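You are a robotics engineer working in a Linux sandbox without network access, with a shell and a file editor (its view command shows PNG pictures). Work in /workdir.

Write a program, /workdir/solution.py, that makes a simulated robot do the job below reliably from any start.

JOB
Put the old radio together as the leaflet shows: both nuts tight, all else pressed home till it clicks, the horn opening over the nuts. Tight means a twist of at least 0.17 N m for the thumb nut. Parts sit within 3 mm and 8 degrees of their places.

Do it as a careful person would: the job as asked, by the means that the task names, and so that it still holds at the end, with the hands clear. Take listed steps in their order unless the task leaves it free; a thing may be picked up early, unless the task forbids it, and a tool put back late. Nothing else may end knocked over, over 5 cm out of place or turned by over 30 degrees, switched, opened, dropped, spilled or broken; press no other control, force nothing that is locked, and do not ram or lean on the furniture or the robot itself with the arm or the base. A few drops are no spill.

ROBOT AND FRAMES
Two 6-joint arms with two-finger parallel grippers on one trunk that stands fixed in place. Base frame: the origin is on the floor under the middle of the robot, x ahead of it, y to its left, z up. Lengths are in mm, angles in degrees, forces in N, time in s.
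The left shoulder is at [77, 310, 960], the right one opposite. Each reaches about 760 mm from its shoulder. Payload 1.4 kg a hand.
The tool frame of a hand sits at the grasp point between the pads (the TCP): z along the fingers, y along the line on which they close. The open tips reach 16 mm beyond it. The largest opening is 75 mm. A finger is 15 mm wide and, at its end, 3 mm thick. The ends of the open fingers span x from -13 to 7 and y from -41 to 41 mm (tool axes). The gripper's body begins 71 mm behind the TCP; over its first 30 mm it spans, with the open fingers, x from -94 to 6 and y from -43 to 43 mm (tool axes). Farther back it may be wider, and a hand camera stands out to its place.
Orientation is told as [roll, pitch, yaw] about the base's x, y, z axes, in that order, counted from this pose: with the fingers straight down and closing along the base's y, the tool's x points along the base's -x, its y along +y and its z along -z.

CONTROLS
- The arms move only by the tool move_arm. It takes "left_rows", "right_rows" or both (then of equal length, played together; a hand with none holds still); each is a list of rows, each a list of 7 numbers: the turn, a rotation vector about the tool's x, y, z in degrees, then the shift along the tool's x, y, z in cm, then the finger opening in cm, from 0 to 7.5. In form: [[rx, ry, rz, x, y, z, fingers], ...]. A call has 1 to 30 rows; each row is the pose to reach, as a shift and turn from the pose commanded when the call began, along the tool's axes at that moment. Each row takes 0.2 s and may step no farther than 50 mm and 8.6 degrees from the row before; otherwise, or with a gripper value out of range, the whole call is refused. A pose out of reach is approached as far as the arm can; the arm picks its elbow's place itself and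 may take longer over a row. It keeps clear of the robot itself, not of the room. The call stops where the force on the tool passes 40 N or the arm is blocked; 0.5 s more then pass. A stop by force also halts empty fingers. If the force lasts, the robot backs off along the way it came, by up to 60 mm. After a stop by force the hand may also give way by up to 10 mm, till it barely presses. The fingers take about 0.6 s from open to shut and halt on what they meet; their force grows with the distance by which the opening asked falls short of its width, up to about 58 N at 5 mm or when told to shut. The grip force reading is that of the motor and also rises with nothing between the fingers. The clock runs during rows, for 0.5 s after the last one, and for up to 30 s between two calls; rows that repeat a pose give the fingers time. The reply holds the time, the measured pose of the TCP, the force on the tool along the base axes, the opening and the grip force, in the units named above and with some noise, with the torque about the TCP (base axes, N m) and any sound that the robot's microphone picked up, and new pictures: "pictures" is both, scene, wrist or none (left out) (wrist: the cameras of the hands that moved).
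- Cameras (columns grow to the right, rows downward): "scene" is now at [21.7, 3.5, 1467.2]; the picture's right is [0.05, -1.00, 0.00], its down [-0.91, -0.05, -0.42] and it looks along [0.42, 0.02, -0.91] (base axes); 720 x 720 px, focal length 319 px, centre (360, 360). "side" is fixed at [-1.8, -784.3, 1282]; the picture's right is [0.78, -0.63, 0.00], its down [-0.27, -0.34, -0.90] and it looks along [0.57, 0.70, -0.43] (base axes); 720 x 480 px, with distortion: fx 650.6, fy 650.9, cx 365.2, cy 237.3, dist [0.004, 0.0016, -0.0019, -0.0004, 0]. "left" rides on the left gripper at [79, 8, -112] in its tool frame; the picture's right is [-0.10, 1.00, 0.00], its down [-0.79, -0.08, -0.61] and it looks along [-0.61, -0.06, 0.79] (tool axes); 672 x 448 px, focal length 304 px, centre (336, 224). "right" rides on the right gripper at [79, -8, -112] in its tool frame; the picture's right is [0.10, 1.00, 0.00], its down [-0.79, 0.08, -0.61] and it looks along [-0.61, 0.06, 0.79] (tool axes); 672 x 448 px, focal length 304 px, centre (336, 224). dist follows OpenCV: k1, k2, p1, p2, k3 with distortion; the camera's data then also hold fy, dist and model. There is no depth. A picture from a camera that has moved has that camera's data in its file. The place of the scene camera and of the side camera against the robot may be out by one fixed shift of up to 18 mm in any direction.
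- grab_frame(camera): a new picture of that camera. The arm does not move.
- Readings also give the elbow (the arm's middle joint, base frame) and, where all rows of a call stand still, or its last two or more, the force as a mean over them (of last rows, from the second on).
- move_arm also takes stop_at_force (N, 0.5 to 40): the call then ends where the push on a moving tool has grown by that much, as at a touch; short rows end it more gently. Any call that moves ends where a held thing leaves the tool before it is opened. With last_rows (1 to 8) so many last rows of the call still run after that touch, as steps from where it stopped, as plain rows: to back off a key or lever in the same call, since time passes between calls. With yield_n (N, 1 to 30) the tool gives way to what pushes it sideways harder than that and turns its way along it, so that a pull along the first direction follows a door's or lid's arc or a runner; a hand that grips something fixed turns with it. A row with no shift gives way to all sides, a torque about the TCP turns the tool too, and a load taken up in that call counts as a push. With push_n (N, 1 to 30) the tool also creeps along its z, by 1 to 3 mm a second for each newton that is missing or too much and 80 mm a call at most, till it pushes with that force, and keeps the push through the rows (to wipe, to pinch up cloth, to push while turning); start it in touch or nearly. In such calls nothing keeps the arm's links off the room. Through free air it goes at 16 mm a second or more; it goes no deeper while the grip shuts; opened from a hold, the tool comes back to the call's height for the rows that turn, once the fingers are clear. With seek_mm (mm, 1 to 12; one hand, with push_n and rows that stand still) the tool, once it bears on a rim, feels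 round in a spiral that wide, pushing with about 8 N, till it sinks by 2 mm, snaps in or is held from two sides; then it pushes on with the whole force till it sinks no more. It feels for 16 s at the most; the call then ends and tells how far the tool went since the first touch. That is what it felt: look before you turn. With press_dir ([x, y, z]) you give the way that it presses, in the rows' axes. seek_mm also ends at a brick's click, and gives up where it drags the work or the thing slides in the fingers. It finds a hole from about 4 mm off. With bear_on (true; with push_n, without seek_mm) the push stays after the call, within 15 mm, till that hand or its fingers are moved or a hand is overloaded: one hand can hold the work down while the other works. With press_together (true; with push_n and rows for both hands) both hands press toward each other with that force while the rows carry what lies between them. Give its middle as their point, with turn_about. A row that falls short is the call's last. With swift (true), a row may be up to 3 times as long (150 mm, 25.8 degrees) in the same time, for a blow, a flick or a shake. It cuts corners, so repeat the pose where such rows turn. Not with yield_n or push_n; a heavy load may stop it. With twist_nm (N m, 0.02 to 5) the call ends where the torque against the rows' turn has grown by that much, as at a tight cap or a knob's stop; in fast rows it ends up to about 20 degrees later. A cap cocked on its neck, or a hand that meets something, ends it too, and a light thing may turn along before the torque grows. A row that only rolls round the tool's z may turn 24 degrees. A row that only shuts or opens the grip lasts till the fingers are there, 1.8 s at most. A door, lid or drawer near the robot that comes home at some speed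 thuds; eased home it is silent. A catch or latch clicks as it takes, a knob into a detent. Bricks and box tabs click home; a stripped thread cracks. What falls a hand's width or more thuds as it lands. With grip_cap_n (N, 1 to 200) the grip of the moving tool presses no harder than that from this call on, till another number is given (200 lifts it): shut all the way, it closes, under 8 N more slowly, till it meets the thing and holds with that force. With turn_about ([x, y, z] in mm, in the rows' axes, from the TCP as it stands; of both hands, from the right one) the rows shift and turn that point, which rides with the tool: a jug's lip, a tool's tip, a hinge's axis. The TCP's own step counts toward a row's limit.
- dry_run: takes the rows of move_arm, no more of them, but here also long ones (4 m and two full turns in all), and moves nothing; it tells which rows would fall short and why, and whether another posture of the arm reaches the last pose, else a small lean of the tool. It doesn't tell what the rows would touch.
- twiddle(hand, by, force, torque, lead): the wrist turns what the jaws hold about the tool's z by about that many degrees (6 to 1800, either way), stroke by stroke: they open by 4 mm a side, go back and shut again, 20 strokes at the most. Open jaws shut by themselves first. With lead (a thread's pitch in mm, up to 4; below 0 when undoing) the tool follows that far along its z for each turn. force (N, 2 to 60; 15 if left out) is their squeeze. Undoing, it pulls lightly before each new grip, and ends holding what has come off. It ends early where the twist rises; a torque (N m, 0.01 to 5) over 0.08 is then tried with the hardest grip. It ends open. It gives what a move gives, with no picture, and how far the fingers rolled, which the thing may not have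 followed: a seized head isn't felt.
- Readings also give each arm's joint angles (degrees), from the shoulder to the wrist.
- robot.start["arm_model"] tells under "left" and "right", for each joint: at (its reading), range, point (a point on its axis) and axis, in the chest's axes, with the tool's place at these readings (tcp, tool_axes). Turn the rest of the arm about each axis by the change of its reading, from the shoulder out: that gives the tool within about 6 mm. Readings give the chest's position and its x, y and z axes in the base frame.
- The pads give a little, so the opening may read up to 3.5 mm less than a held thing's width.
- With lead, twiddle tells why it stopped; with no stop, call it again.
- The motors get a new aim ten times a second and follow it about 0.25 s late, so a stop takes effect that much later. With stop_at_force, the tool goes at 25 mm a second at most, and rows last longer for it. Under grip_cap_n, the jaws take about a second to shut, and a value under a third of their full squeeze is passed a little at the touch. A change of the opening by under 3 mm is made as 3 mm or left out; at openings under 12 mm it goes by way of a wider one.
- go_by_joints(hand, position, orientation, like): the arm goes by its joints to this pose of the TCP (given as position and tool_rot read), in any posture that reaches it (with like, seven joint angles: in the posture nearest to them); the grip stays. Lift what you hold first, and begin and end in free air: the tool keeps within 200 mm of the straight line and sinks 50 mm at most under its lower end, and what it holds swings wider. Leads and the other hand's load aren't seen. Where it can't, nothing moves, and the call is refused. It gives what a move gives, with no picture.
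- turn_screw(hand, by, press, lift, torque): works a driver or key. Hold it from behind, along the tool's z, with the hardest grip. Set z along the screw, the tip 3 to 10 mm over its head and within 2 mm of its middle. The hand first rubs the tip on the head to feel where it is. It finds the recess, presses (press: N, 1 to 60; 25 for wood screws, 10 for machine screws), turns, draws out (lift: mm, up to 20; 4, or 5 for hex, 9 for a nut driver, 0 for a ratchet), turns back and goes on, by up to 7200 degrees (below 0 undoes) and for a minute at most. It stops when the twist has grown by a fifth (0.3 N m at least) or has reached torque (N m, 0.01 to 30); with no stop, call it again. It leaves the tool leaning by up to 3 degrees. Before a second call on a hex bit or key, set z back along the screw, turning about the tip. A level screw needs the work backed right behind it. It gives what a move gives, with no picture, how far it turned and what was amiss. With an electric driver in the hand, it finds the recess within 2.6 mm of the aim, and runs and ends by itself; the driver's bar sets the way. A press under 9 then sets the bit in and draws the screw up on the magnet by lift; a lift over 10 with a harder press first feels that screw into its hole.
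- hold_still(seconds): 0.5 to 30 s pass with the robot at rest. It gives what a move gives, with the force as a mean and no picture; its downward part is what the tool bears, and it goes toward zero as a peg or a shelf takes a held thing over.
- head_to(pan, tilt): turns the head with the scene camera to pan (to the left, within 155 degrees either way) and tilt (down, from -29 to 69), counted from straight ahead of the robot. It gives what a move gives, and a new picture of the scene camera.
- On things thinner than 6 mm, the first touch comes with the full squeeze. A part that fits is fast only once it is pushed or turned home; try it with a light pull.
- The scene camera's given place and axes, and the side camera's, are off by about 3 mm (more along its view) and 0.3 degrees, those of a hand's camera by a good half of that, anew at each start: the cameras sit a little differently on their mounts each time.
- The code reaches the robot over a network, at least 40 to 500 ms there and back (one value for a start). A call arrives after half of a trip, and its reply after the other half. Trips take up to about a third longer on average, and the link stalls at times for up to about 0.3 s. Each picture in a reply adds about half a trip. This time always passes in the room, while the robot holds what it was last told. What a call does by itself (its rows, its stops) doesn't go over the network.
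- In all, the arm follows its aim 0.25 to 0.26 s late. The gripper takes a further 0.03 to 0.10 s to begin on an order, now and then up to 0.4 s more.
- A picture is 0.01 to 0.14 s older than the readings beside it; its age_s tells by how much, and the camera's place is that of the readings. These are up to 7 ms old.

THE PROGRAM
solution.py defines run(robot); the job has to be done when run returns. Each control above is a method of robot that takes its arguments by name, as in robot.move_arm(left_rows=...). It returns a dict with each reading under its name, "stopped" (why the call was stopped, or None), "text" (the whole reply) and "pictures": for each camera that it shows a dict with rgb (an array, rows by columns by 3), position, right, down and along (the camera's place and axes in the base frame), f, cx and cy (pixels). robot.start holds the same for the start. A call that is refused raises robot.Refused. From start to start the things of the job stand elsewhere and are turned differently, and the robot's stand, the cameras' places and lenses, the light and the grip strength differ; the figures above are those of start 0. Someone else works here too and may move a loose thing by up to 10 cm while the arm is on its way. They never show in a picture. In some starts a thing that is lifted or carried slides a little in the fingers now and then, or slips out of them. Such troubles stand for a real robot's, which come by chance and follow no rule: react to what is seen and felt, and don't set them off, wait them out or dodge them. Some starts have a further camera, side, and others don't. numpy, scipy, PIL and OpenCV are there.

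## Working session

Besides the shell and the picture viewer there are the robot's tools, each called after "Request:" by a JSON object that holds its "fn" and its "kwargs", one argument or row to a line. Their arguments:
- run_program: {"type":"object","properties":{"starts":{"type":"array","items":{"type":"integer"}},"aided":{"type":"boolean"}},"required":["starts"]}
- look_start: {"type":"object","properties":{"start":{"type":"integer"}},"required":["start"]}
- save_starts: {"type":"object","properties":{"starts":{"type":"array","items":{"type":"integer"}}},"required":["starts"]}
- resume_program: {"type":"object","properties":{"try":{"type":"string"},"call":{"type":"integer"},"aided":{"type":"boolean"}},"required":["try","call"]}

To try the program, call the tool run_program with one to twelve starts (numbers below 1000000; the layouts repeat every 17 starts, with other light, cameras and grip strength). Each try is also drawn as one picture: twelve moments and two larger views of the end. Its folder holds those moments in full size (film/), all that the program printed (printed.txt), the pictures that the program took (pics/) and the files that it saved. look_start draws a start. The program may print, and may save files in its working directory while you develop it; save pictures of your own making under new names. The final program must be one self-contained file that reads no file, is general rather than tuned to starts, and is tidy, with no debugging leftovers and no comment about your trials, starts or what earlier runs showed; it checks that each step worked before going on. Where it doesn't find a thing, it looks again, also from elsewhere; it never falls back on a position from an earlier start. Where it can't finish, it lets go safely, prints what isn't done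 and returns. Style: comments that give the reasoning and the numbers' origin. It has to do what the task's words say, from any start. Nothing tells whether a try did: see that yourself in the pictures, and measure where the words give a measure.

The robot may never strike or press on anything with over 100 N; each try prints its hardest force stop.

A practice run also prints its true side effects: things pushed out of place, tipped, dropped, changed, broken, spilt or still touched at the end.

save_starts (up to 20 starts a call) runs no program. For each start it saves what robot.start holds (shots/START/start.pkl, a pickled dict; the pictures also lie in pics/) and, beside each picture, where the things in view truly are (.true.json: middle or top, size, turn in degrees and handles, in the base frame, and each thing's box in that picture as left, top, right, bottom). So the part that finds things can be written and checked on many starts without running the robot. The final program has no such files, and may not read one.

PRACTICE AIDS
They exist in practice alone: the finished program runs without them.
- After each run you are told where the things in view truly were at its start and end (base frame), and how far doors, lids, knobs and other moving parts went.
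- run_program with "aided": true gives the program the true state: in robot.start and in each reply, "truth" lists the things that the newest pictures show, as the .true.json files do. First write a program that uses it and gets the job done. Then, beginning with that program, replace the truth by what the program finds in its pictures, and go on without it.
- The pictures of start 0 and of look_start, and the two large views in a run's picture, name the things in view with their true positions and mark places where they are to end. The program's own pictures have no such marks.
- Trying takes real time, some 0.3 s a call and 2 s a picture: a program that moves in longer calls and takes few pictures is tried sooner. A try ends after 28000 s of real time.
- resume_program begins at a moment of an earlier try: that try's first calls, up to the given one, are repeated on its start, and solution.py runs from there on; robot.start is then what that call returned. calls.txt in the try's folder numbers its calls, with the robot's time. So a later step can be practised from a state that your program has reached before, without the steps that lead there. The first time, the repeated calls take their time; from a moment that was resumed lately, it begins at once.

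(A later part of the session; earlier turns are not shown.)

View /workdir/v/a.png

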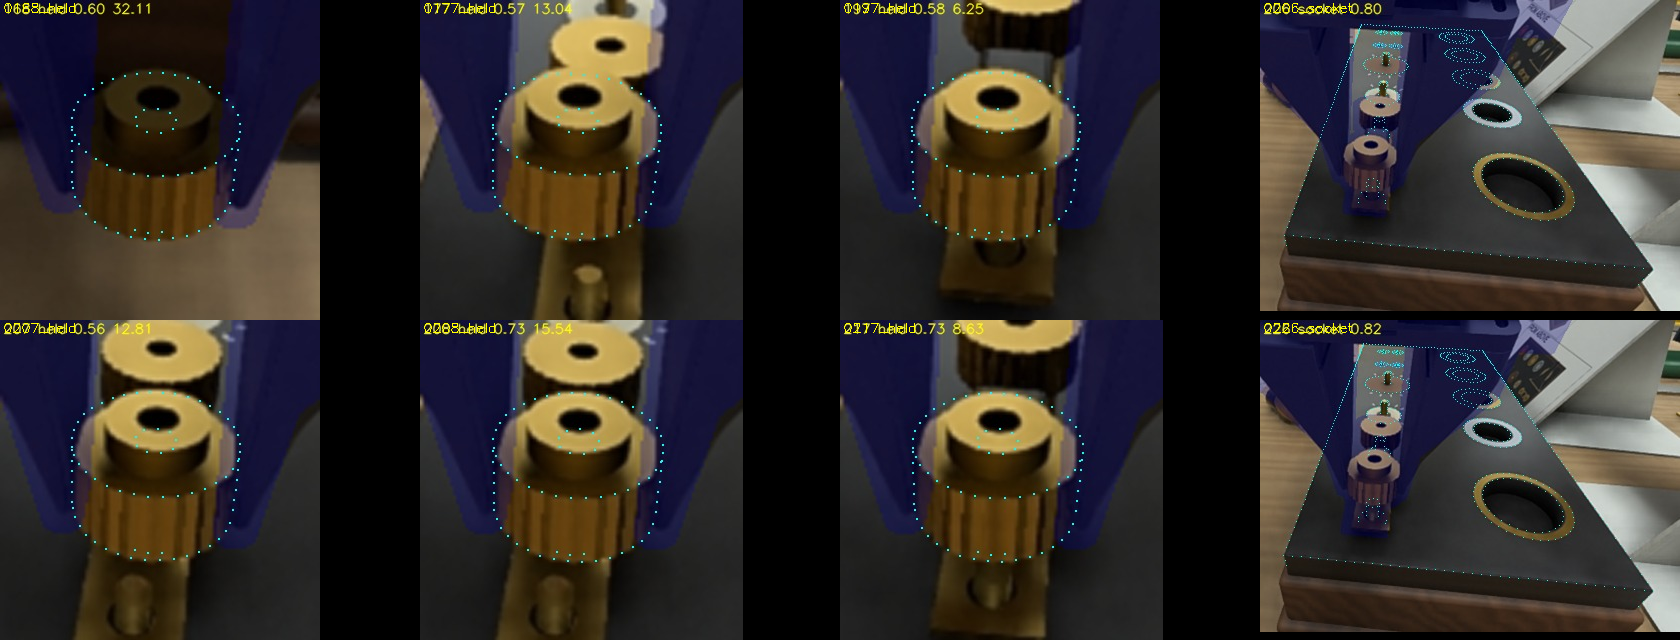

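View /workdir/v/b.png

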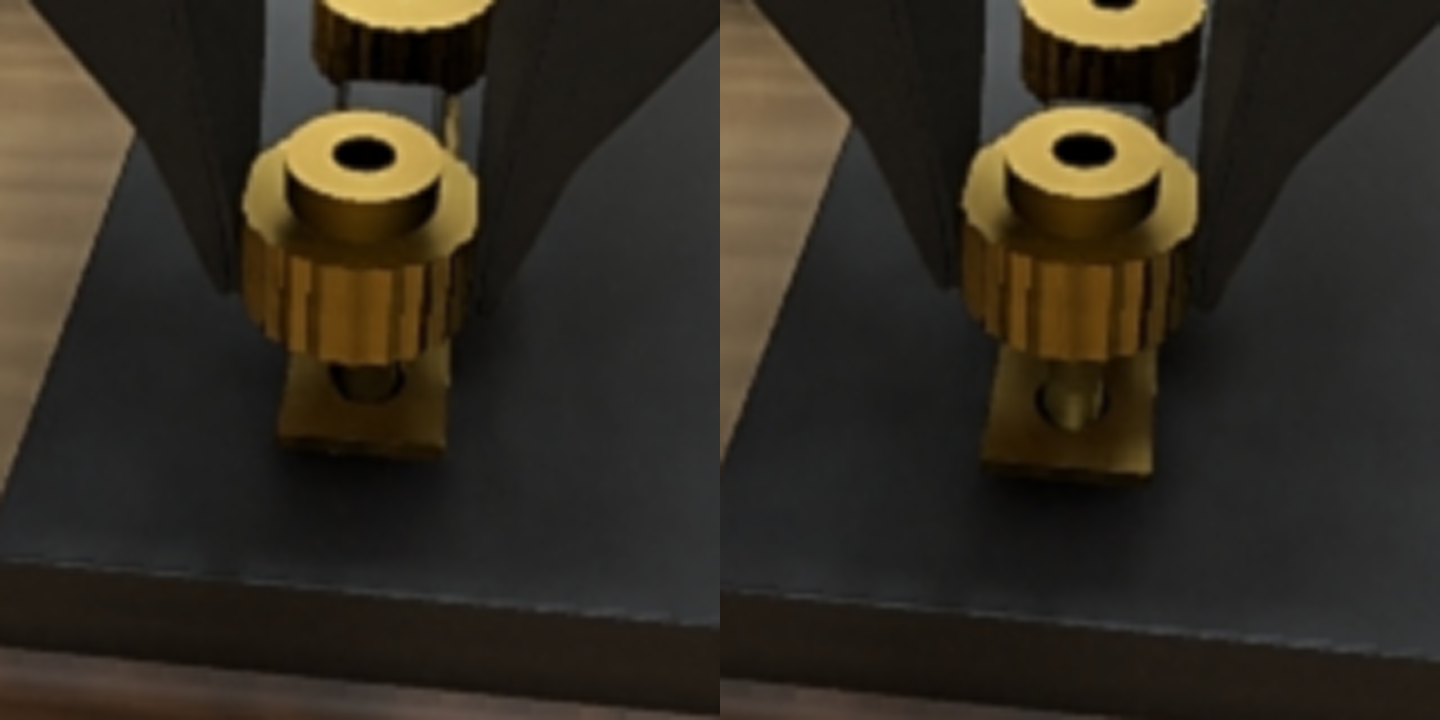

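```bash
cd /workdir; ls; wc -l src/*; cat src/b_models.py
```

```text
dev
pics
runs
shots
solution.py
src
src_016
src_018
src_019
src_021
src_022
src_024
src_026
src_028
start0
v
   280 src/a_geometry.py
   212 src/b_models.py
   280 src/c_vision.py
   308 src/d_arm.py
   507 src/e_bench.py
   381 src/f_plan.py
   702 src/g_work.py
   143 src/z_debug.py
  2813 total


# ---------------------------------------------------------------------------------------------
# The radio. Its sizes were measured in hand-camera pictures.
# The cabinet's frame lies in the middle of its panel: x toward the valves, y toward the coils.
# A part's frame lies at the end that goes in first, with z along the way that it comes out.
# ---------------------------------------------------------------------------------------------

PANEL_HEIGHT = 64
VALVE_SOCKETS = [(42, 135), (42, 75), (42, 15), (42, -45)]
HORN_SOCKET = (40, -122)
COIL_SOCKETS = [(-42, 140), (-42, 92)]
DIALS = [(-42, 35), (-42, -30)]
STUDS = [(-42, -88.4), (-42, -146.4)]


def cabinet_shape():
    shape = Shape(2).block((-80, -170, -12), (80, 170, 0), PANEL)
    shape.block((-84, -174, -54), (84, 174, -12), BROWN, edged=False)
    shape.block((-89, -179, -PANEL_HEIGHT), (89, 179, -54), BROWN, edged=False)
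    for at, colour in zip(VALVE_SOCKETS, (RED, WHITE, BRASS, WHITE)):
        shape.ring((*at, 0), 13.6, 21.2, colour)
    shape.ring((*HORN_SOCKET, 0), 21, 26.2, BRASS)
    for ((x, y), colour), pin in itertools.product(zip(COIL_SOCKETS, (GREEN, BLUE)), (-9, 9)):
        shape.ring((x + pin, y, 0), 2.7, 7.6, colour)
    for at, radius, colour in zip(DIALS, (22.1, 14.2), (BROWN, CREAM)):
        shape.ring((*at, 0), 0, radius, colour)
    for at in DIALS:
        shape.lathe([(0, 0, BRASS), (3, 0, BRASS), (3, 12, BRASS), (0, 13, BRASS)], shift((*at, 0)))
    for at in STUDS:
        shape.lathe([(r, z, BRASS) for r, z in [(0, 0), (7, 0), (7, 2.8), (5.8, 4), (3, 4), (3, 14.3),
                                                (0, 15)]], shift((*at, 0)))
    return shape.done()


def holder_shape():
    """Its top is hardly lighter than the table, so its shaded sides and its holes must tell."""
    shape = Shape(2).block((-35, -60, 0), (35, 60, 20), PINE)
    for skin in shape.skin:
        skin[skin[:, 2] < 19, 3] = BROWN
    for x, y in grid((-9, 9), (-29, 29)):
        shape.ring((x, y, 20), 0, 3, BROWN)
    return shape.done()


def link_shape():
    shape = Shape().block((-38, -8.9, 0), (38, 8.9, 2), BRASS)
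    shape.block((-7.9, -6.9, 2), (7.9, 6.9, 17.6), BLACK, rounded=1.5)
    return shape.ring((-29, 0, 2), 0, 4, BLACK).ring((29, 0, 2), 0, 4, BLACK).done()


def nut_shape():
    return Shape().lathe([(0, 0, BRASS), (6, 0, BRASS), (6, 5, BRASS), (12.4, 5, BRASS),
                          (12.4, 17, BRASS), (3, 17, BLACK), (0, 17, BLACK)]).done()


def knob_shape(skirt, colour):
    return Shape().lathe([(0, 0, colour), (skirt, 0, colour), (skirt, 2.7, colour),
                          (12.4, 3.5, colour), (12.4, 20.3, colour), (11, 23, colour),
                          (7, 23, BRASS), (0, 23, BRASS)]).done()


def valve_shape(colour):
    bulb = [(12.3, 22.4), (16.5, 40), (16.5, 57.6), (10.8, 69.3), (10.8, 81.5), (7, 86.2), (0, 87)]
    return Shape().lathe([(0, 0, BLACK), (12.8, 0, BLACK), (12.8, 22.3, colour)]
                         + [(r, z, colour) for r, z in bulb]).done()


def coil_shape(colour):
    shape = Shape().block((-8, -16, 11.5), (8, 16, 27.4), BLACK, rounded=1.5)
    shape.lathe([(14, -7, colour), (25.5, -7, colour), (25.5, 7, colour), (14, 7, colour)],
                shift((0, 0, 51)) @ turn(Y, 90))
    for y in (-9, 9):
        shape.lathe([(0, 0, BRASS), (1.4, 0.6, BRASS), (2, 2, BRASS), (2, 12.5, BRASS),
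                     (0, 12.5, BRASS)], shift((0, y, 0)))
    return shape.done()


def horn_shape():
    """The bell opens along x."""
    shape = Shape(2).lathe([(0, 0, BRASS), (19.8, 0, BRASS), (19.8, 27.2, BRASS), (0, 27.2, BRASS)])
    shape.pipe([(x, 0, z, r) for x, z, r in [
        (0, 27, 6.7), (0, 52, 7.2), (-1.4, 59, 7.4), (-5.4, 65, 7.5), (-33.9, 94.3, 8.4),
        (-38.2, 100.7, 8.7), (-39.6, 108, 9), (-39.6, 138.9, 10.4), (-37.3, 146, 10.7),
        (-31, 149.9, 11), (-26.6, 150.4, 11.3)]], BLACK)
    flare = [(0, -30), (9, -30), (11.3, -26.6), (13.6, -6), (19.4, 9), (26.3, 22), (38.3, 32.6)]
    rim = [(53.2, 40.1), (55.7, 40.1), (55.7, 42.7)]
    bell = [(r, z, BLACK) for r, z in flare] + [(r, z, BRASS) for r, z in rim]
    bell += [(53.2, 42.7, BLACK), (0, 42.7, BLACK)]
    return shape.lathe(bell, shift(150.4 * Z) @ turn(Y, 90)).done()


def pinches(width, middle, closing, in_tool=(0, 0, 4), cost=0.0):
    """The grips that close along `closing` on the part's point `middle`, from every side.

    That point comes to lie at `in_tool`. Each row: the tool's pose in the part, width, cost.
    """
    frame = shift(middle) @ swing(Y, unit(np.array(closing) + [1e-6, 0, 0]))
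    tools = frame @ turn(Y, np.arange(0, 360, 10)) @ shift(-np.array(in_tool))
    return [(T, width, cost) for T in tools]


def around(axis, start, degrees):
    return [carry(turn(axis, d), start) for d in degrees]


class Kind:
    """A sort of part: its shape, how it may lie on the table and how it may be gripped.

    fold:  how many turns about its z leave it looking the same (24 stands for round).
    downs: for each way that it may lie, roughly which of its directions points down. The first
           so many are `usual` and it may be laid down so; the others come only from a fall.
    """

    def __init__(self, name, shape, colour, fold, downs, grips=(), usual=1):
        self.name, self.shape, self.colour, self.round = name, shape, colour, fold == 24
        self.spins, self.usual = turn(Z, np.arange(fold) * 360 / fold), usual
        # The share of its edges that a true fit finds at the least. Chrome shows few of its own,
        # and a coil's ring makes up half of them whichever way its base points.
        self.least = {CHROME: 0.38, GREEN: 0.62, BLUE: 0.62}.get(colour, 0.5)
        # Against a neighbour it may lean any way: 36 directions are at most 20 degrees from any.
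        up = np.linspace(-0.97, 0.97, 7 if self.round else 36)
        ways = carry(turn(Z, 137.5 * np.arange(len(up))) @ turn(Y, np.degrees(np.arccos(up))), Z)
        self.leans = [self.posed(swing(way, -Z)) for way in ways]
        faces = ConvexHull(shape.points).equations
        self.rests = []
        for down in downs:
            # It settles on the face of its hull that lies that way from its middle.
            depth = -(faces[:, :3] @ shape.middle + faces[:, 3])
            face = np.argmax(faces[:, :3] @ np.array(down, float) / depth)
            self.rests.append(self.posed(swing(unit(faces[face, :3] + [1e-6, 0, 0]), -Z)))
        if grips:
            self.grips, self.widths, self.costs = map(np.array, zip(*grips))

    def posed(self, turned):
        """Its pose when it is turned so and touches a table at the origin."""
        T = turned @ shift(-self.shape.middle)
        return shift(-carry(T, self.shape.points)[:, 2].min() * Z) @ T

    def lying(self, at, step, rests=None):
        """Its poses on the table at `at`, turned in steps of so many degrees."""
        poses = []
        for rest in self.rests if rests is None else rests:
            span = 360 / len(self.spins) if abs(rest[2, 2]) > 0.99 else 360
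            poses += list(shift(at) @ turn(Z, np.arange(0, span, step)) @ rest)
        return np.array(poses)


# Low parts are taken with the fingertips, so that these stay 3 mm clear of what lies below.
# Grips that cost 6 are for a part that has fallen on its side or its head.
TIPS, VERY_TIPS = (2, 0, 9), (2, 0, 12)


def valve_kind(name, colour):
    # Its ends are too short to forgive a miss of some mm.
    grips = (pinches(33, (0, 0, 49), Y) + pinches(21.6, (0, 0, 77), Y, TIPS, 3.0)
             + pinches(25.6, (0, 0, 11), Y, TIPS, 2.0))
    return Kind(name, valve_shape(colour), colour, 24, [(1, 0, -0.5), -Z], grips, 2)


def knob_kind(name, skirt, colour):
    grips = pinches(24.8, (0, 0, 14), Y, TIPS) + pinches(2 * skirt, (0, 0, 1.4), Y, TIPS, 6.0)
    return Kind(name, knob_shape(skirt, colour), colour, 24, [-Z, Z, X], grips)


def coil_kind(name, colour):
    grips = pinches(16, (0, 0, 21), X, TIPS, 0.5) + pinches(14, (0, 0, 70), X, cost=0.5)
    grips += pinches(32, (0, 0, 19), Y, VERY_TIPS, 0.5) + pinches(32, (0, 0, 14), Y, VERY_TIPS, 1.0)
    for slant in (-40, -20, 0, 20, 40):
        grips += pinches(51, (0, 0, 51), carry(turn(X, slant), Y), VERY_TIPS, abs(slant) / 60)
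    # With one finger in the ring the hand may stand any way round, which helps in a corner.
    for out in around(X, Z, range(-110, 111, 10)):
        grips += pinches(14, 51 * Z + 18.5 * out, out, VERY_TIPS, 2.5)
    return Kind(name, coil_shape(colour), colour, 2, [X, Y], grips)


def horn_kind():
    grips = []
    for closing in around(Z, Y, range(0, 360, 15)):
        grips += pinches(14, (0, 0, 44), closing, (-2, 0, 2))
        grips += pinches(15.8, (-17, 0, 77), carry(turn(Y, -45), closing), (-2, 0, 2), 0.5)
        grips += pinches(19.3, (-40, 0, 122), closing, (-4, 0, -2), 1.0)
        grips += pinches(22.5, (-31, 0, 148), carry(turn(Y, 70), closing), (-2, 0, 2), 1.0)
        grips += pinches(26, (-19, 0, 150), carry(turn(Y, 90), closing), (-2, 0, 2), 2.5)
    downs = [(1, 0, 0.4), (-0.03, 0, -1), (1, 0, -0.5), Y, -Y]
    return Kind("horn", horn_shape(), BLACK, 1, downs, grips, 3)


CABINET = cabinet_shape()
HOLDER = Kind("coil holder", holder_shape(), BROWN, 2, [-Z])
LINK = Kind("link", link_shape(), BRASS, 2, [-Z, Y, Z],
            pinches(13.8, (0, 0, 12.5), Y, TIPS) + pinches(15.8, (0, 0, 12.5), X, TIPS)
            + pinches(15.8, (0, 0, 12), X, VERY_TIPS, 6.0) + pinches(17.8, (0, 0, 1), Y, TIPS, 6.0)
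            + pinches(17.6, (0, 0, 8.8), Z, VERY_TIPS, 6.0))
NUT = Kind("thumb nut", nut_shape(), BRASS, 24, [-Z, Z, (1, 0, 0.1), (1, 0, -1)],
           pinches(24.8, (0, 0, 12), Y, (1, 0, 9)) + pinches(24.8, (0, 0, 8.5), Y, VERY_TIPS, 6.0))
BROWN_KNOB, CREAM_KNOB = knob_kind("brown knob", 24, BROWN), knob_kind("cream knob", 16, CREAM)
RED_VALVE, GOLD_VALVE = valve_kind("red valve", RED), valve_kind("gold valve", BRASS)
SILVER_VALVE = valve_kind("silver valve", CHROME)
GREEN_COIL, BLUE_COIL = coil_kind("green coil", GREEN), coil_kind("blue coil", BLUE)
HORN = horn_kind()
PARTS = [LINK, NUT, NUT, BROWN_KNOB, CREAM_KNOB, RED_VALVE, SILVER_VALVE, GOLD_VALVE, SILVER_VALVE,
         GREEN_COIL, BLUE_COIL, HORN]


# Where each of these goes, in the leaflet's order: its socket, how far above the panel its lower
# end sits when home and when it first meets rim or pin, and its turn about the upright.
SEATS = ([(np.mean(STUDS, 0), 4, 15, 90)] + [(at, 6, 16, 0) for at in STUDS]
         + [(at, 0, 13, 0) for at in DIALS] + [(at, -11.5, 0, 0) for at in VALVE_SOCKETS]
         + [(at, -11.5, 0, 90) for at in COIL_SOCKETS] + [(HORN_SOCKET, -11.5, 0, 180)])
DEPTHS = [meets - home for _, home, meets, _ in SEATS]
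SEATS = [shift((*at, home)) @ turn(Z, degrees) for at, home, _, degrees in SEATS]
```

```bash
cd /workdir; cat src/e_bench.py
```

```text
# ---------------------------------------------------------------------------------------------
# What is known of the table and all on it, and how the cameras keep that up to date.
# ---------------------------------------------------------------------------------------------

class Thing:
    """T: its pose while it lies loose and is not lost. place: its pose in the cabinet.

    known:    where it was last laid down or seen from close by.
    mistakes: points at which the head camera took something else for it.
    lost:     where it fell from the fingers, till it has been set right again.
    turned:   for a nut, by how many degrees it has gone down its thread.
    """

    def __init__(self, kind):
        self.kind = kind
        self.T = self.place = self.known = self.lost = None
        self.mistakes, self.turned = [], 0

    @property
    def middle(self):
        return carry(self.T, self.kind.shape.middle)


def clash(shape, T, other, at):
    """Whether two things would share so much room that one of them must be a mistake."""
    return max(shape.sunk(other, inv(T) @ at), other.sunk(shape, inv(at) @ T)) > 0.2


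def ranked(fits):
    return sorted(fits, key=lambda fit: -fit[0])


def best_of(fits):
    return ranked(fits)[0]


def sight_lines(marks, eyes):
    shares = np.linspace(0.04, 0.85, 24)[:, None]
    return (1 - shares) * marks[..., None, :] + shares * eyes[:, None, None]


def levelled(T):
    return swing(T[:3, 2], Z, T[:3, 3]) @ T


class Bench:
    def __init__(self):
        self.things = [Thing(kind) for kind in PARTS + [HOLDER]]
        self.cabinet = self.table = self.wall = self.rim = None
        # The head camera's error, its picture from before anything fell, and what it cannot name.
        self.head_error, self.before, self.strays = pose(), None, []

    def pose_of(self, thing):
        return thing.T if thing.place is None else self.cabinet @ thing.place

    def standing(self, skip=None, sure=False):
        """The shape and pose of all that is about, or only of what was seen from close by."""
        return [(CABINET, self.cabinet)] + [
            (thing.kind.shape, self.pose_of(thing)) for thing in self.things
            if thing is not skip and self.pose_of(thing) is not None
            and (not sure or thing.place is not None or thing.T is thing.known)]

    def neighbours(self, thing, within):
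        """The loose things that lie within about so many mm of this one, the nearest first."""
        def apart(other):
            points = carry(inv(thing.T) @ other.T, other.kind.shape.sparse)
            return thing.kind.shape.quick_distance(points).min()

        others = [other for other in self.things if other is not thing and other.T is not None]
        return sorted([other for other in others if apart(other) < within], key=apart)

    def clearance(self, centres, radii, skip=None, table_grace=0):
        """The least room, up to 30 mm, that each set of balls has."""
        points = centres.reshape(-1, 3)
        radii = np.broadcast_to(radii, centres.shape[:-1]).ravel()
        x, z = points[:, 0], points[:, 2] - self.table
        # The leaflet leans back by 16 degrees; the robot's own stand ends at about x = 130.
        near = np.minimum.reduce([z + table_grace, 0.96 * (self.wall + 0.28 * z - x),
                                  np.maximum(x - 140, points[:, 2] - 1050)]) - radii
        low = np.flatnonzero(z - radii < 280)
        points, radii = points[low], radii[low]
        # A thing may well still be where it was, though the head camera no longer makes it out.
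        doubts = [(thing.kind.shape, thing.known) for thing in self.things
                  if thing is not skip and thing.known is not None and thing.known is not thing.T]
        for shape, T in self.standing(skip) + doubts:
            ends = carry(T, grid(*zip(shape.low, shape.high)))
            close = np.arange(len(low))
            for k in (1, 0, 2):
                off = np.abs(points[close, k] - ends[:, k].mean()) - np.ptp(ends[:, k]) / 2
                close = close[off < radii[close] + 30]
            if len(close):
                room = shape.quick_distance(carry(inv(T), points[close])) - radii[close]
                near[low[close]] = np.minimum(near[low[close]], room)
        return np.minimum(near.reshape(centres.shape[:-1]).min(-1), 30)

    def hidden(self, marks, eyes, skip=None):
        """For each eye and each of its marks, whether something stands in the line of sight."""
        return self.clearance(sight_lines(marks, eyes), 0, skip, table_grace=99) < 1

    def inland(self, points):
        """How far the points lie inside the table's rim."""
        return -(points[..., :2] @ self.rim[:, :2].T + self.rim[:, 2]).max(-1)

    def bare_table(self, eye):
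        """Points of the table that nothing should hide from `eye`."""
        points = grid(range(200, int(self.wall), 12), range(-700, 700, 12), [self.table])
        points = points[self.inland(points) > 15]
        rising = (eye - points) / np.maximum(eye[2] - points[:, 2:], 1)
        rays = points[:, None] + np.array([5, 30, 60])[:, None] * rising[:, None]
        return points[self.clearance(rays, 0, table_grace=99) > 10]

    def grounds(self, view):
        """Which pixels look onto the table, and which onto the panel."""
        pixels = np.stack(np.meshgrid(*map(np.arange, view.free.shape[::-1])), -1)
        below = view.on_level(pixels, self.table)
        on_panel = carry(inv(self.cabinet), view.on_level(pixels, self.cabinet[2, 3]))
        on_panel = (np.abs(on_panel[..., :2]) < (84, 174)).all(-1) & (view.eye[2] > self.cabinet[2, 3])
        return (self.inland(below) > 0) & (below[..., 0] < self.wall - 5) & ~on_panel, on_panel

    @staticmethod
    def mute_greys(view, on_table, on_panel):
        """Floor, leaflet and panel are grey like some of the parts: there only hues count."""
        view.evidence = view.evidence.copy()
        grey = on_panel & (view.tone[..., 2] < -0.3) | ~on_table & ~on_panel
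        for colour in (BLACK, CHROME, CREAM, BROWN, PINE):
            view.evidence[colour][grey] = np.minimum(view.evidence[colour][grey], 0)

    # ----- The head camera sees the whole table, to some 3 mm.

    def first_sight(self, picture):
        """Finds the cabinet, and from it the table. Tells whether that worked."""
        view = View(picture)
        ahead = np.array([520, 0, 800])
        view.read_colours(grid(range(330, 650, 15), range(-450, 450, 15), [740]))
        T, slide = view.match(CABINET, shift(ahead) @ turn(Z, np.arange(0, 360, 6)), 260, 8)[:2]
        T = view.slid(CABINET, T, slide, "level")
        T, slide = view.match(CABINET, T @ turn(Z, grid((0, 180), range(-4, 5, 2)).sum(1)), 15, 2.5)[:2]
        T = view.slid(CABINET, T, slide, "level")
        T, found, _ = view.fit(CABINET, T, T, (0.3, 0.3, 2, 10, 10, 20), [2] * 4 + [1] * 5)
        TRACE("first sight", found)
        if found < 0.5:
            return False
        # The cabinet stands level, which takes the tilt out of the camera's given pose.
        self.cabinet, self.head_error = levelled(T), levelled(T) @ inv(T)
        self.table = self.cabinet[2, 3] - PANEL_HEIGHT
        # The leaflets stand 30 to 50 mm behind the cabinet; from there on all is out of bounds.
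        self.wall = self.cabinet[0, 3] + CABINET.high[0] + 30
        view.T = self.head_error @ view.T
        points = grid(range(100, 1000, 5), range(-1000, 1000, 5), [self.table])
        wood = view.at(view.evidence[WOOD], view.project(points)[0]).reshape(180, -1) > -0.5
        patches = ndimage.label(ndimage.binary_opening(wood, iterations=2))[0].ravel()
        # A row of parts may cut the wood in two, so all patches near the cabinet belong to it.
        near = patches[CABINET.distance(carry(inv(self.cabinet), points)) < 120]
        self.rim = ConvexHull(points[np.isin(patches, near[near > 0]), :2]).equations
        return True

    def survey(self, picture):
        """Finds the cabinet and all loose things anew."""
        view = View(picture)
        view.T = self.head_error @ view.T
        view.read_colours(self.bare_table(view.eye))
        T, slide = view.match(CABINET, self.cabinet @ turn(Z, np.arange(-24, 25, 3)), 130, 4)[:2]
        T = view.slid(CABINET, T, slide, "level")
        T, found, _ = view.fit(CABINET, T, T, (0.01, 0.01, 2, 5, 5, 0.01), [2, 2, 1.5, 1, 1])
        # The arms are calibrated on the cabinet's first pose, so only a real move counts.
        moved = carry(T, CABINET.sparse) - carry(self.cabinet, CABINET.sparse)
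        if found > 0.45 and np.abs(moved).max() > 3:
            self.cabinet = T
        self.find_things(view, [thing for thing in self.things if thing.place is None])
        self.strays = self.find_strays(view)

    def find_strays(self, view):
        """Points where something lies that no known thing accounts for, the largest first.

        A part may show none of its colours, as when its brass glares or mirrors the dark panel.
        """
        on_table, on_panel = self.grounds(view)
        if all(thing.lost is None for thing in self.things):
            self.before = view.rgb
            # From one pixel to the next but one, grain and shadows change by less than a quarter.
            odd = ndimage.morphological_gradient(view.tone[..., 2], 3) > 0.25
            odd &= ndimage.binary_erosion(on_table, iterations=5)
            odd &= ~view.covered(CABINET, carry(self.cabinet, CABINET.points), 8)
        else:
            # What has fallen was not there before, which tells it from the panel as well.
            odd = np.abs(view.rgb - self.before).max(2) > 8 + 0.08 * self.before.max(2)
            odd &= on_panel | on_table & (view.evidence[WOOD] < -0.5)
        for shape, T in self.standing()[1:]:
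            odd &= ~view.covered(shape, carry(T, shape.points), 5)
        blobs, count = ndimage.label(ndimage.binary_dilation(odd, iterations=4))
        points = []
        for pixels in sorted((np.argwhere(odd & (blobs == k + 1)) for k in range(count)), key=len, reverse=True):
            if len(pixels) >= 12:
                level = self.table + PANEL_HEIGHT * np.median(on_panel[tuple(pixels.T)]).round()
                points.append(view.on_level(pixels.mean(0)[::-1], level + 8) - 8 * Z)
                TRACE("stray", len(pixels), points[-1])
        return points

    def find_things(self, view, things):
        """Looks for these things all over the table and the panel."""
        view.hide(CABINET, carry(self.cabinet, CABINET.points[CABINET.colours != PANEL]), 2)
        for thing in self.things:
            if thing not in things and self.pose_of(thing) is not None:
                view.hide(thing.kind.shape, carry(self.pose_of(thing), thing.kind.shape.points), 3)
        on_table, on_panel = self.grounds(view)
        view.read_colours(self.bare_table(view.eye), view.wood, on_table)
        self.mute_greys(view, on_table, on_panel)
        levels = np.where(on_panel, self.cabinet[2, 3], np.where(on_table, self.table, np.nan))
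        # Large things of a plain colour first: a nut would fit into the brass of any of them.
        order = [HORN, GREEN_COIL, BLUE_COIL, RED_VALVE, GOLD_VALVE, LINK, SILVER_VALVE, BROWN_KNOB,
                 CREAM_KNOB, NUT, HOLDER]
        # What still lies where it did comes before all that, so that no twin is taken for it.
        sought = [thing for thing in things if not self.stayed(view, thing)]
        for thing in things:
            if thing in sought:
                thing.T = None
            else:
                view.hide(thing.kind.shape, carry(thing.T, thing.kind.shape.points), 0)
        for thing in sorted(sought, key=lambda thing: order.index(thing.kind)):
            thing.T = self.search(view, thing, levels)
            if thing.T is not None:
                view.hide(thing.kind.shape, carry(thing.T, thing.kind.shape.points), 0)

    @staticmethod
    def stayed(view, thing):
        if thing.T is None:
            return False
        _, slide, _, share = view.match(thing.kind.shape, [thing.T], 6)
        if share > 0.55 and np.abs(slide).max() > 2:
            thing.T = view.slid(thing.kind.shape, thing.T, slide, "level")
        return share > 0.55

    def search(self, view, thing, levels):
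        """The pose of the best match for a thing, or None."""
        kind, shape = thing.kind, thing.kind.shape
        signs = np.maximum(view.evidence[kind.colour], 0) * view.free * np.isfinite(levels)
        signs = cv2.GaussianBlur(signs, (0, 0), 3)
        peaks = np.argwhere((signs == ndimage.maximum_filter(signs, 17)) & (signs > 0.1))
        peaks = peaks[np.argsort(-signs[tuple(peaks.T)])]
        mark = shape.points[shape.colours == kind.colour].mean(0)
        matches = []
        peaks = [peak for peak in peaks if np.isfinite(levels[tuple(peak)])]
        for v, u in peaks[:16 // len(kind.rests)]:
            for k, rest in enumerate(kind.rests):
                poses = kind.lying(levels[v, u] * Z, 15, [rest])
                poses = shift([view.on_level((u, v), p[2]) - p for p in carry(poses, mark)]) @ poses
                for some in np.array_split(poses, len(poses) // 7 + 1):
                    T, slide, score, _ = view.match(shape, some, 25 + shape.radius / 4)
                    odds = 1 if k < kind.usual else 0.6
                    matches.append((score * odds, view.slid(shape, T, slide, "level"), odds))
        best, tried = (0, None), []
        for _, T, odds in ranked(matches):
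            ends = carry(T, [shape.middle, shape.middle + 20 * Z])
            if (len(tried) == 7 or any(np.abs(ends - other).max() < 6 for other in tried)
                    or any(np.abs(ends[0] - point).max() < 20 for point in thing.mistakes)):
                continue
            tried.append(ends)
            T, slide, score, share = view.match(shape, self.turned(kind, T, range(-9, 10, 3)), 5)
            T = view.slid(shape, T, slide, "level")
            T, found, _ = view.fit(shape, T, shift(carry(T, shape.middle)), (0.01, 0.01, 2, 2, 2, 0.01),
                                   (1, 1, 0.8))
            score *= (0.2 + found) * odds
            if share > 0.4 and score > best[0]:
                if not any(clash(shape, T, *other) for other in self.standing()[1:]):
                    best = (score, T)
        return best[1]

    @staticmethod
    def turned(kind, T, degrees):
        if kind.round and abs(T[2, 2]) > 0.99:
            return T[None]
        return turn(Z, np.array(degrees), carry(T, kind.shape.middle)) @ T

    # ----- The hand cameras see to some tenths of a mm.

    def look(self, arm):
        """A view of the hand's camera, without the fingers."""
        view = View(arm.picture(), arm.camera(arm.q))
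        for hull in hand_hulls(arm.opening):
            view.hide_hull(carry(arm.tool(), hull), 2)
        view.read_colours(self.bare_table(view.eye), arm.wood, self.without(view, arm).free)
        arm.wood = view.wood
        TRACE("look", self, arm)
        return view

    def without(self, view, arm, shape=None, T=None):
        """The view less what the arm holds, and less all that may hide some of `shape` at T."""
        view = copy.copy(view)
        view.free = view.free.copy()
        if arm.held and arm.held.kind.shape is not shape:
            held = arm.held.kind.shape
            view.hide(held, carry(arm.part, held.points), 2)
        if shape:
            middle, points = carry(T, shape.middle), carry(T, shape.points)
            # What is lower than this hides too little of it to matter.
            lowest, depth = min(middle[2] - 4, points[:, 2].min() + 12), view.project(middle)[1]
            if shape is CABINET:
                lowest, depth = T[2, 3] + 1, np.inf
            elif self.level(middle) > self.table:
                view.hide_sunk(shape, T, self.cabinet[2, 3] - 3, 0)
            for other, at in self.standing():
                if other is not shape or np.linalg.norm(at[:3, 3] - T[:3, 3]) > 1:
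                    points = carry(at, other.points)
                    if other is CABINET:
                        # Its near wall lies behind what leans on it; only the far ones tell.
                        points = points[((points - view.eye) @ at[:3, :3] * other.normals).sum(1) > 0]
                    view.hide(other, points[points[:, 2] > lowest], 1.5, depth)
        return view

    def only_for(self, view, arm, thing, T):
        """The view with just those pixels and colours left that tell of a thing near T."""
        shape = thing.kind.shape
        view = self.without(view, arm, shape, T)
        self.mute_greys(view, *self.grounds(view))
        # Brass that faces the camera squarely glares white.
        glare = view.tone[..., 2] > 0.25
        view.evidence[BRASS][glare] = np.maximum(view.evidence[BRASS][glare], 0)
        for other, at in self.standing(thing, sure=True):
            # A colour tells nothing where it would show without the thing, as at its own socket.
            for colour in np.intersect1d(other.colours, shape.colours):
                behind = view.covered(other, carry(at, other.points[other.colours == colour]), 2)
                view.evidence[colour][behind] = np.minimum(view.evidence[colour][behind], 0)
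        return view

    def find_cabinet(self, view, arm, degrees):
        """The cabinet's pose as a hand sees it whose camera may point so many degrees wrong.

        Gives also the share of its edges found and the fit's weight, in the camera's axes.
        """
        view, T = self.without(view, arm, CABINET, self.cabinet), self.cabinet
        for spread, reach, grain in [(degrees, 20, 5), (degrees / 4, 8, 2.5)][int(degrees < 1):]:
            turns = turn(grid(*[(-spread, 0, spread)] * 3) @ view.T[:3, :3].T, 1, view.eye)
            T = view.slid(CABINET, *view.match(CABINET, turns @ T, reach + 3 * spread, grain)[:2], "swung")
        return view.fit(CABINET, T, view.T, [degrees] * 3 + [4 * degrees] * 3,
                        (4, 4, 3, 3, 2, 2, 1.5, 1.5, 1, 1, 0.8, 0.8))

    def find_socket(self, view, arm, at):
        """The cabinet's pose as seen close by, true above all at its point `at`; or None."""
        clear = self.without(view, arm, CABINET, self.cabinet)

        def settled(T):
            T, found, _ = clear.fit(CABINET, T, T @ shift(at), (0.4, 0.4, 1, 3, 3, 2),
                                    (3, 3, 2, 2, 1.5, 1, 1, 0.8))
            return found, T

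        # The arm is good to 5 mm, and a ring's inner edge is only that far from its outer one.
        fits = [settled(self.cabinet)]
        if fits[0][0] < 0.86:
            fits += [settled(T) for T in shift(grid(*[(-2.5, 2.5)] * 3)) @ self.cabinet]
        for reach in (8, 25):
            if best_of(fits)[0] < 0.6:
                turns = turn(Z, np.linspace(-reach, reach, 9) / 4, carry(self.cabinet, at))
                T, slide = clear.match(CABINET, turns @ self.cabinet, reach, 2)[:2]
                fits.append(settled(clear.slid(CABINET, T, slide, "level")))
        found, T = best_of(fits)
        TRACE("socket", clear, CABINET, T, found)
        return T if found > 0.5 else None

    def find_loose(self, view, arm, thing, thorough):
        """Finds how a thing lies that is known to some 20 mm. Tells whether it was found.

        Unless `thorough`, the pose that it was thought to have is good enough if it fits well.
        """
        kind, shape, view = thing.kind, thing.kind.shape, self.only_for(view, arm, thing, thing.T)

        def settled(T, spread, odds=1.0):
            T, score = view.hunt(shape, T, shift(carry(T, shape.middle)), spread)
            T, found, _ = view.fit(shape, T, shift(carry(T, shape.middle)),
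                                   np.minimum(spread, (1, 1, 1, 0.7, 0.7, 0.7)), (1, 1, 0.8))
            # What would be mostly hidden can be imagined anywhere.
            shown = view.at(view.free, view.project(carry(T, shape.sparse))[0]).mean()
            odds *= self.odds(thing, T) * np.interp(shown, (0.3, 0.6), (0, 1))
            TRACE("loose", view, shape, T, found, score, odds)
            return max(score, 0) * (0.3 + found) * odds, found, T

        def guesses(rests, step):
            """For each rest and each sixth of a turn the pose whose colours match best."""
            middle, matches = carry(best_of(fits)[2], shape.middle), []
            for rest in rests:
                poses = kind.lying([*middle[:2], self.level(middle)], step, [rest])
                for some in np.array_split(poses, max(len(poses) * step // 60, 1)):
                    T, slide, score, _ = view.match(shape, some, 25)
                    T = view.slid(shape, T, slide, "level")
                    matches.append((score * self.odds(thing, T), T))
            return [T for _, T in ranked(matches)]

        # The head camera is good to 6 mm.
        fits = [settled(thing.T, (0.3, 0.3, 6, 6, 6, 0.3))]
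        if thorough or fits[0][1] < 0.75:
            for k, rest in enumerate(kind.rests):
                usual = k < kind.usual or thing.lost is not None
                for T in guesses([rest], 10)[:6 if usual and thorough else 2]:
                    fits.append(settled(T, (0.3, 0.3, 5, 4, 4, 0.3), 0.9 if usual else 0.75))
        if best_of(fits)[1] < 0.85:
            # It may lie with an end on a neighbour.
            fits += [settled(T, (8, 8, 4, 4, 4, 5), 0.8) for _, _, T in ranked(fits)[:4 if thorough else 1]]
        if thorough and best_of(fits)[1] < kind.least + 0.15:
            for T in guesses(kind.leans, 20)[:12:2]:
                fits.append(settled(settled(T, (12, 12, 10, 5, 5, 6))[2], (4, 4, 4, 2, 2, 4), 0.7))
        score, found, T = best_of(fits)
        if found < kind.least or score < 12:
            return False
        thing.T = thing.known = T
        return True

    def odds(self, thing, T):
        """How likely a pose is by the room that it would share with what is known to be there."""
        odds, seats = 1.0, [self.cabinet @ seat for kind, seat in zip(PARTS, SEATS) if kind is thing.kind]
        if T[2, 2] > 0.97 and any(np.linalg.norm((T - seat)[:3, 3]) < 10 for seat in seats):
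            return odds
        for other, at in self.standing(thing, sure=True):
            depth = -other.quick_distance(carry(inv(at) @ T, thing.kind.shape.sparse)).min()
            odds *= np.interp(depth, (4, 8), (1, 0 if other is CABINET else 0.5))
        return odds

    def confirm(self, view, arm, thing):
        """Corrects the pose of a thing that has been seen from close by. Tells whether it fits."""
        shape, view = thing.kind.shape, self.only_for(view, arm, thing, thing.T)
        frame, fits = shift(thing.middle), []
        # Two views of a hand's camera agree within 2 mm, but a lean hardly shows from above.
        tries = [(0, None, (3, 3, 2, 2, 1.5)), (0.03, (0.3, 0.3, 1.5, 2, 2, 1.5), ()),
                 (0.12, (4, 4, 3, 3, 3, 3), ())]
        if thing.kind is HORN:
            # Its bell may fill the picture, so that colours tell nothing and a mm is 3 pixels.
            tries += [(0.06, None, (8, 8, 6, 6, 4, 4, 3, 3, 2, 2, 1.5))]
        for doubt, spread, widths in tries:
            if fits and best_of(fits)[1] > 0.8:
                break
            T = view.hunt(shape, thing.T, frame, spread)[0] if spread else thing.T
            T, found, _ = view.fit(shape, T, frame, (0.5, 0.5, 1, 1.5, 1.5, 1.5), widths + (1, 1, 0.8))
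            TRACE("loose", view, shape, T, found)
            fits.append((found - doubt, found, T))
        _, found, T = best_of(fits)
        if found > thing.kind.least:
            thing.T = thing.known = T
        return found > thing.kind.least

    def level(self, point):
        """The height of what lies under a point: the panel or the table."""
        over = (np.abs(carry(inv(self.cabinet), point)[:2]) < (80, 170)).all()
        return self.table + PANEL_HEIGHT * over

    def find_held(self, view, arm):
        """Corrects the held part's pose in the hand. Gives the share of its edges found."""
        shape, tool = arm.held.kind.shape, arm.tool()
        view = self.only_for(view, arm, arm.held, arm.part)
        pinch = tool @ shift(5 * Z)

        def settled(T, spread, widths=()):
            T, found, _ = view.fit(shape, T, pinch, spread, widths + (2, 1.5, 1, 1, 0.8))
            score = view.weigh(shape, T, pose()[None])[0]
            TRACE("held", view, shape, T, found, score)
            return score, found, T

        firm = (1, 1.5, 1, 1, 0.5, 1)
        score, found, T = settled(tool @ arm.anchor, firm)
        if found < 0.8 and arm.opening > 45:
            # Only a coil's ring is that wide, and it can roll between the pads.
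            for rolled in [settled(T @ turn(X, roll, 51 * Z), firm) for roll in (-4, 4, -8, 8)]:
                if rolled[0] > score and rolled[1] > found + 0.06:
                    score, found, T = rolled
                    arm.anchor = inv(tool) @ T
        # Between flat pads it can only slide along them or swivel about the closing line.
        if found < 0.8:
            # By a few mm or degrees, as the fingers shut: the edges tell that best.
            moves = [shift(way) for way in (0 * X, 5 * X, -5 * X, 5 * Z, -5 * Z)] + list(turn(Y, np.array([-10, 10])))
            nudged = [settled(pinch @ move @ inv(pinch) @ T, (1, 6, 1, 3, 0.5, 3), (4, 4, 3, 3)) for move in moves]
            nudged = max(nudged, key=lambda fit: fit[1] * (fit[0] > score - 1))
            if nudged[0] > score - 1 and nudged[1] > max(found + 0.1, 0.72):
                score, found, T = nudged
                TRACE("nudged", inv(tool @ arm.anchor) @ T)
                arm.anchor = inv(tool) @ T
        if found < 0.8:
            # By more, in a slip: the colours tell that best.
            slid = settled(view.hunt(shape, T, pinch, (2, 10, 2, 4, 0.7, 4))[0], [0.7] * 6)
            if slid[0] > score + 0.1 * abs(score) + 2 and slid[1] > found + 0.08:
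                _, found, T = slid
                TRACE("slid", inv(tool @ arm.anchor) @ T)
                arm.anchor = inv(tool) @ T
        arm.grip = inv(tool) @ T
        return found

    def find_horn(self, views, arm):
        """The held horn's pose from views that the other hand took of it and of its socket."""
        shape, T, pinch = HORN.shape, arm.part, arm.tool()
        for view in views:
            view.hide_sunk(shape, T, self.cabinet[2, 3] + 1, 1)
            self.mute_greys(view, *self.grounds(view))
        for spread in ((3, 4, 3, 2.5, 2.5, 2.5), [1] * 6):
            T = views[0].hunt(shape, T, pinch, spread, views[1:])[0]

        def settled(T, spread):
            shares, weight = [], 0
            for view in views * 2:
                T, found, weight = view.fit(shape, T, T, spread, (1.5, 1, 0.8), weight)
                shares.append(found)
            TRACE("horns", views, shape, T, shares[-2:])
            return shares[-2:], T

        # The whole shape gives its lean, but where the plug is the plug itself tells best.
        whole, T = settled(T, (2, 2, 2, 4, 4, 4))
        for view in views:
            view.free &= view.covered(shape, carry(T, shape.points[shape.points[:, 2] < 40]), 4)
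        plug, better = settled(T, (0.01, 0.01, 0.01, 2, 2, 2))
        return better if min(plug) > 0.35 else T if np.mean(whole) > 0.5 else None
```

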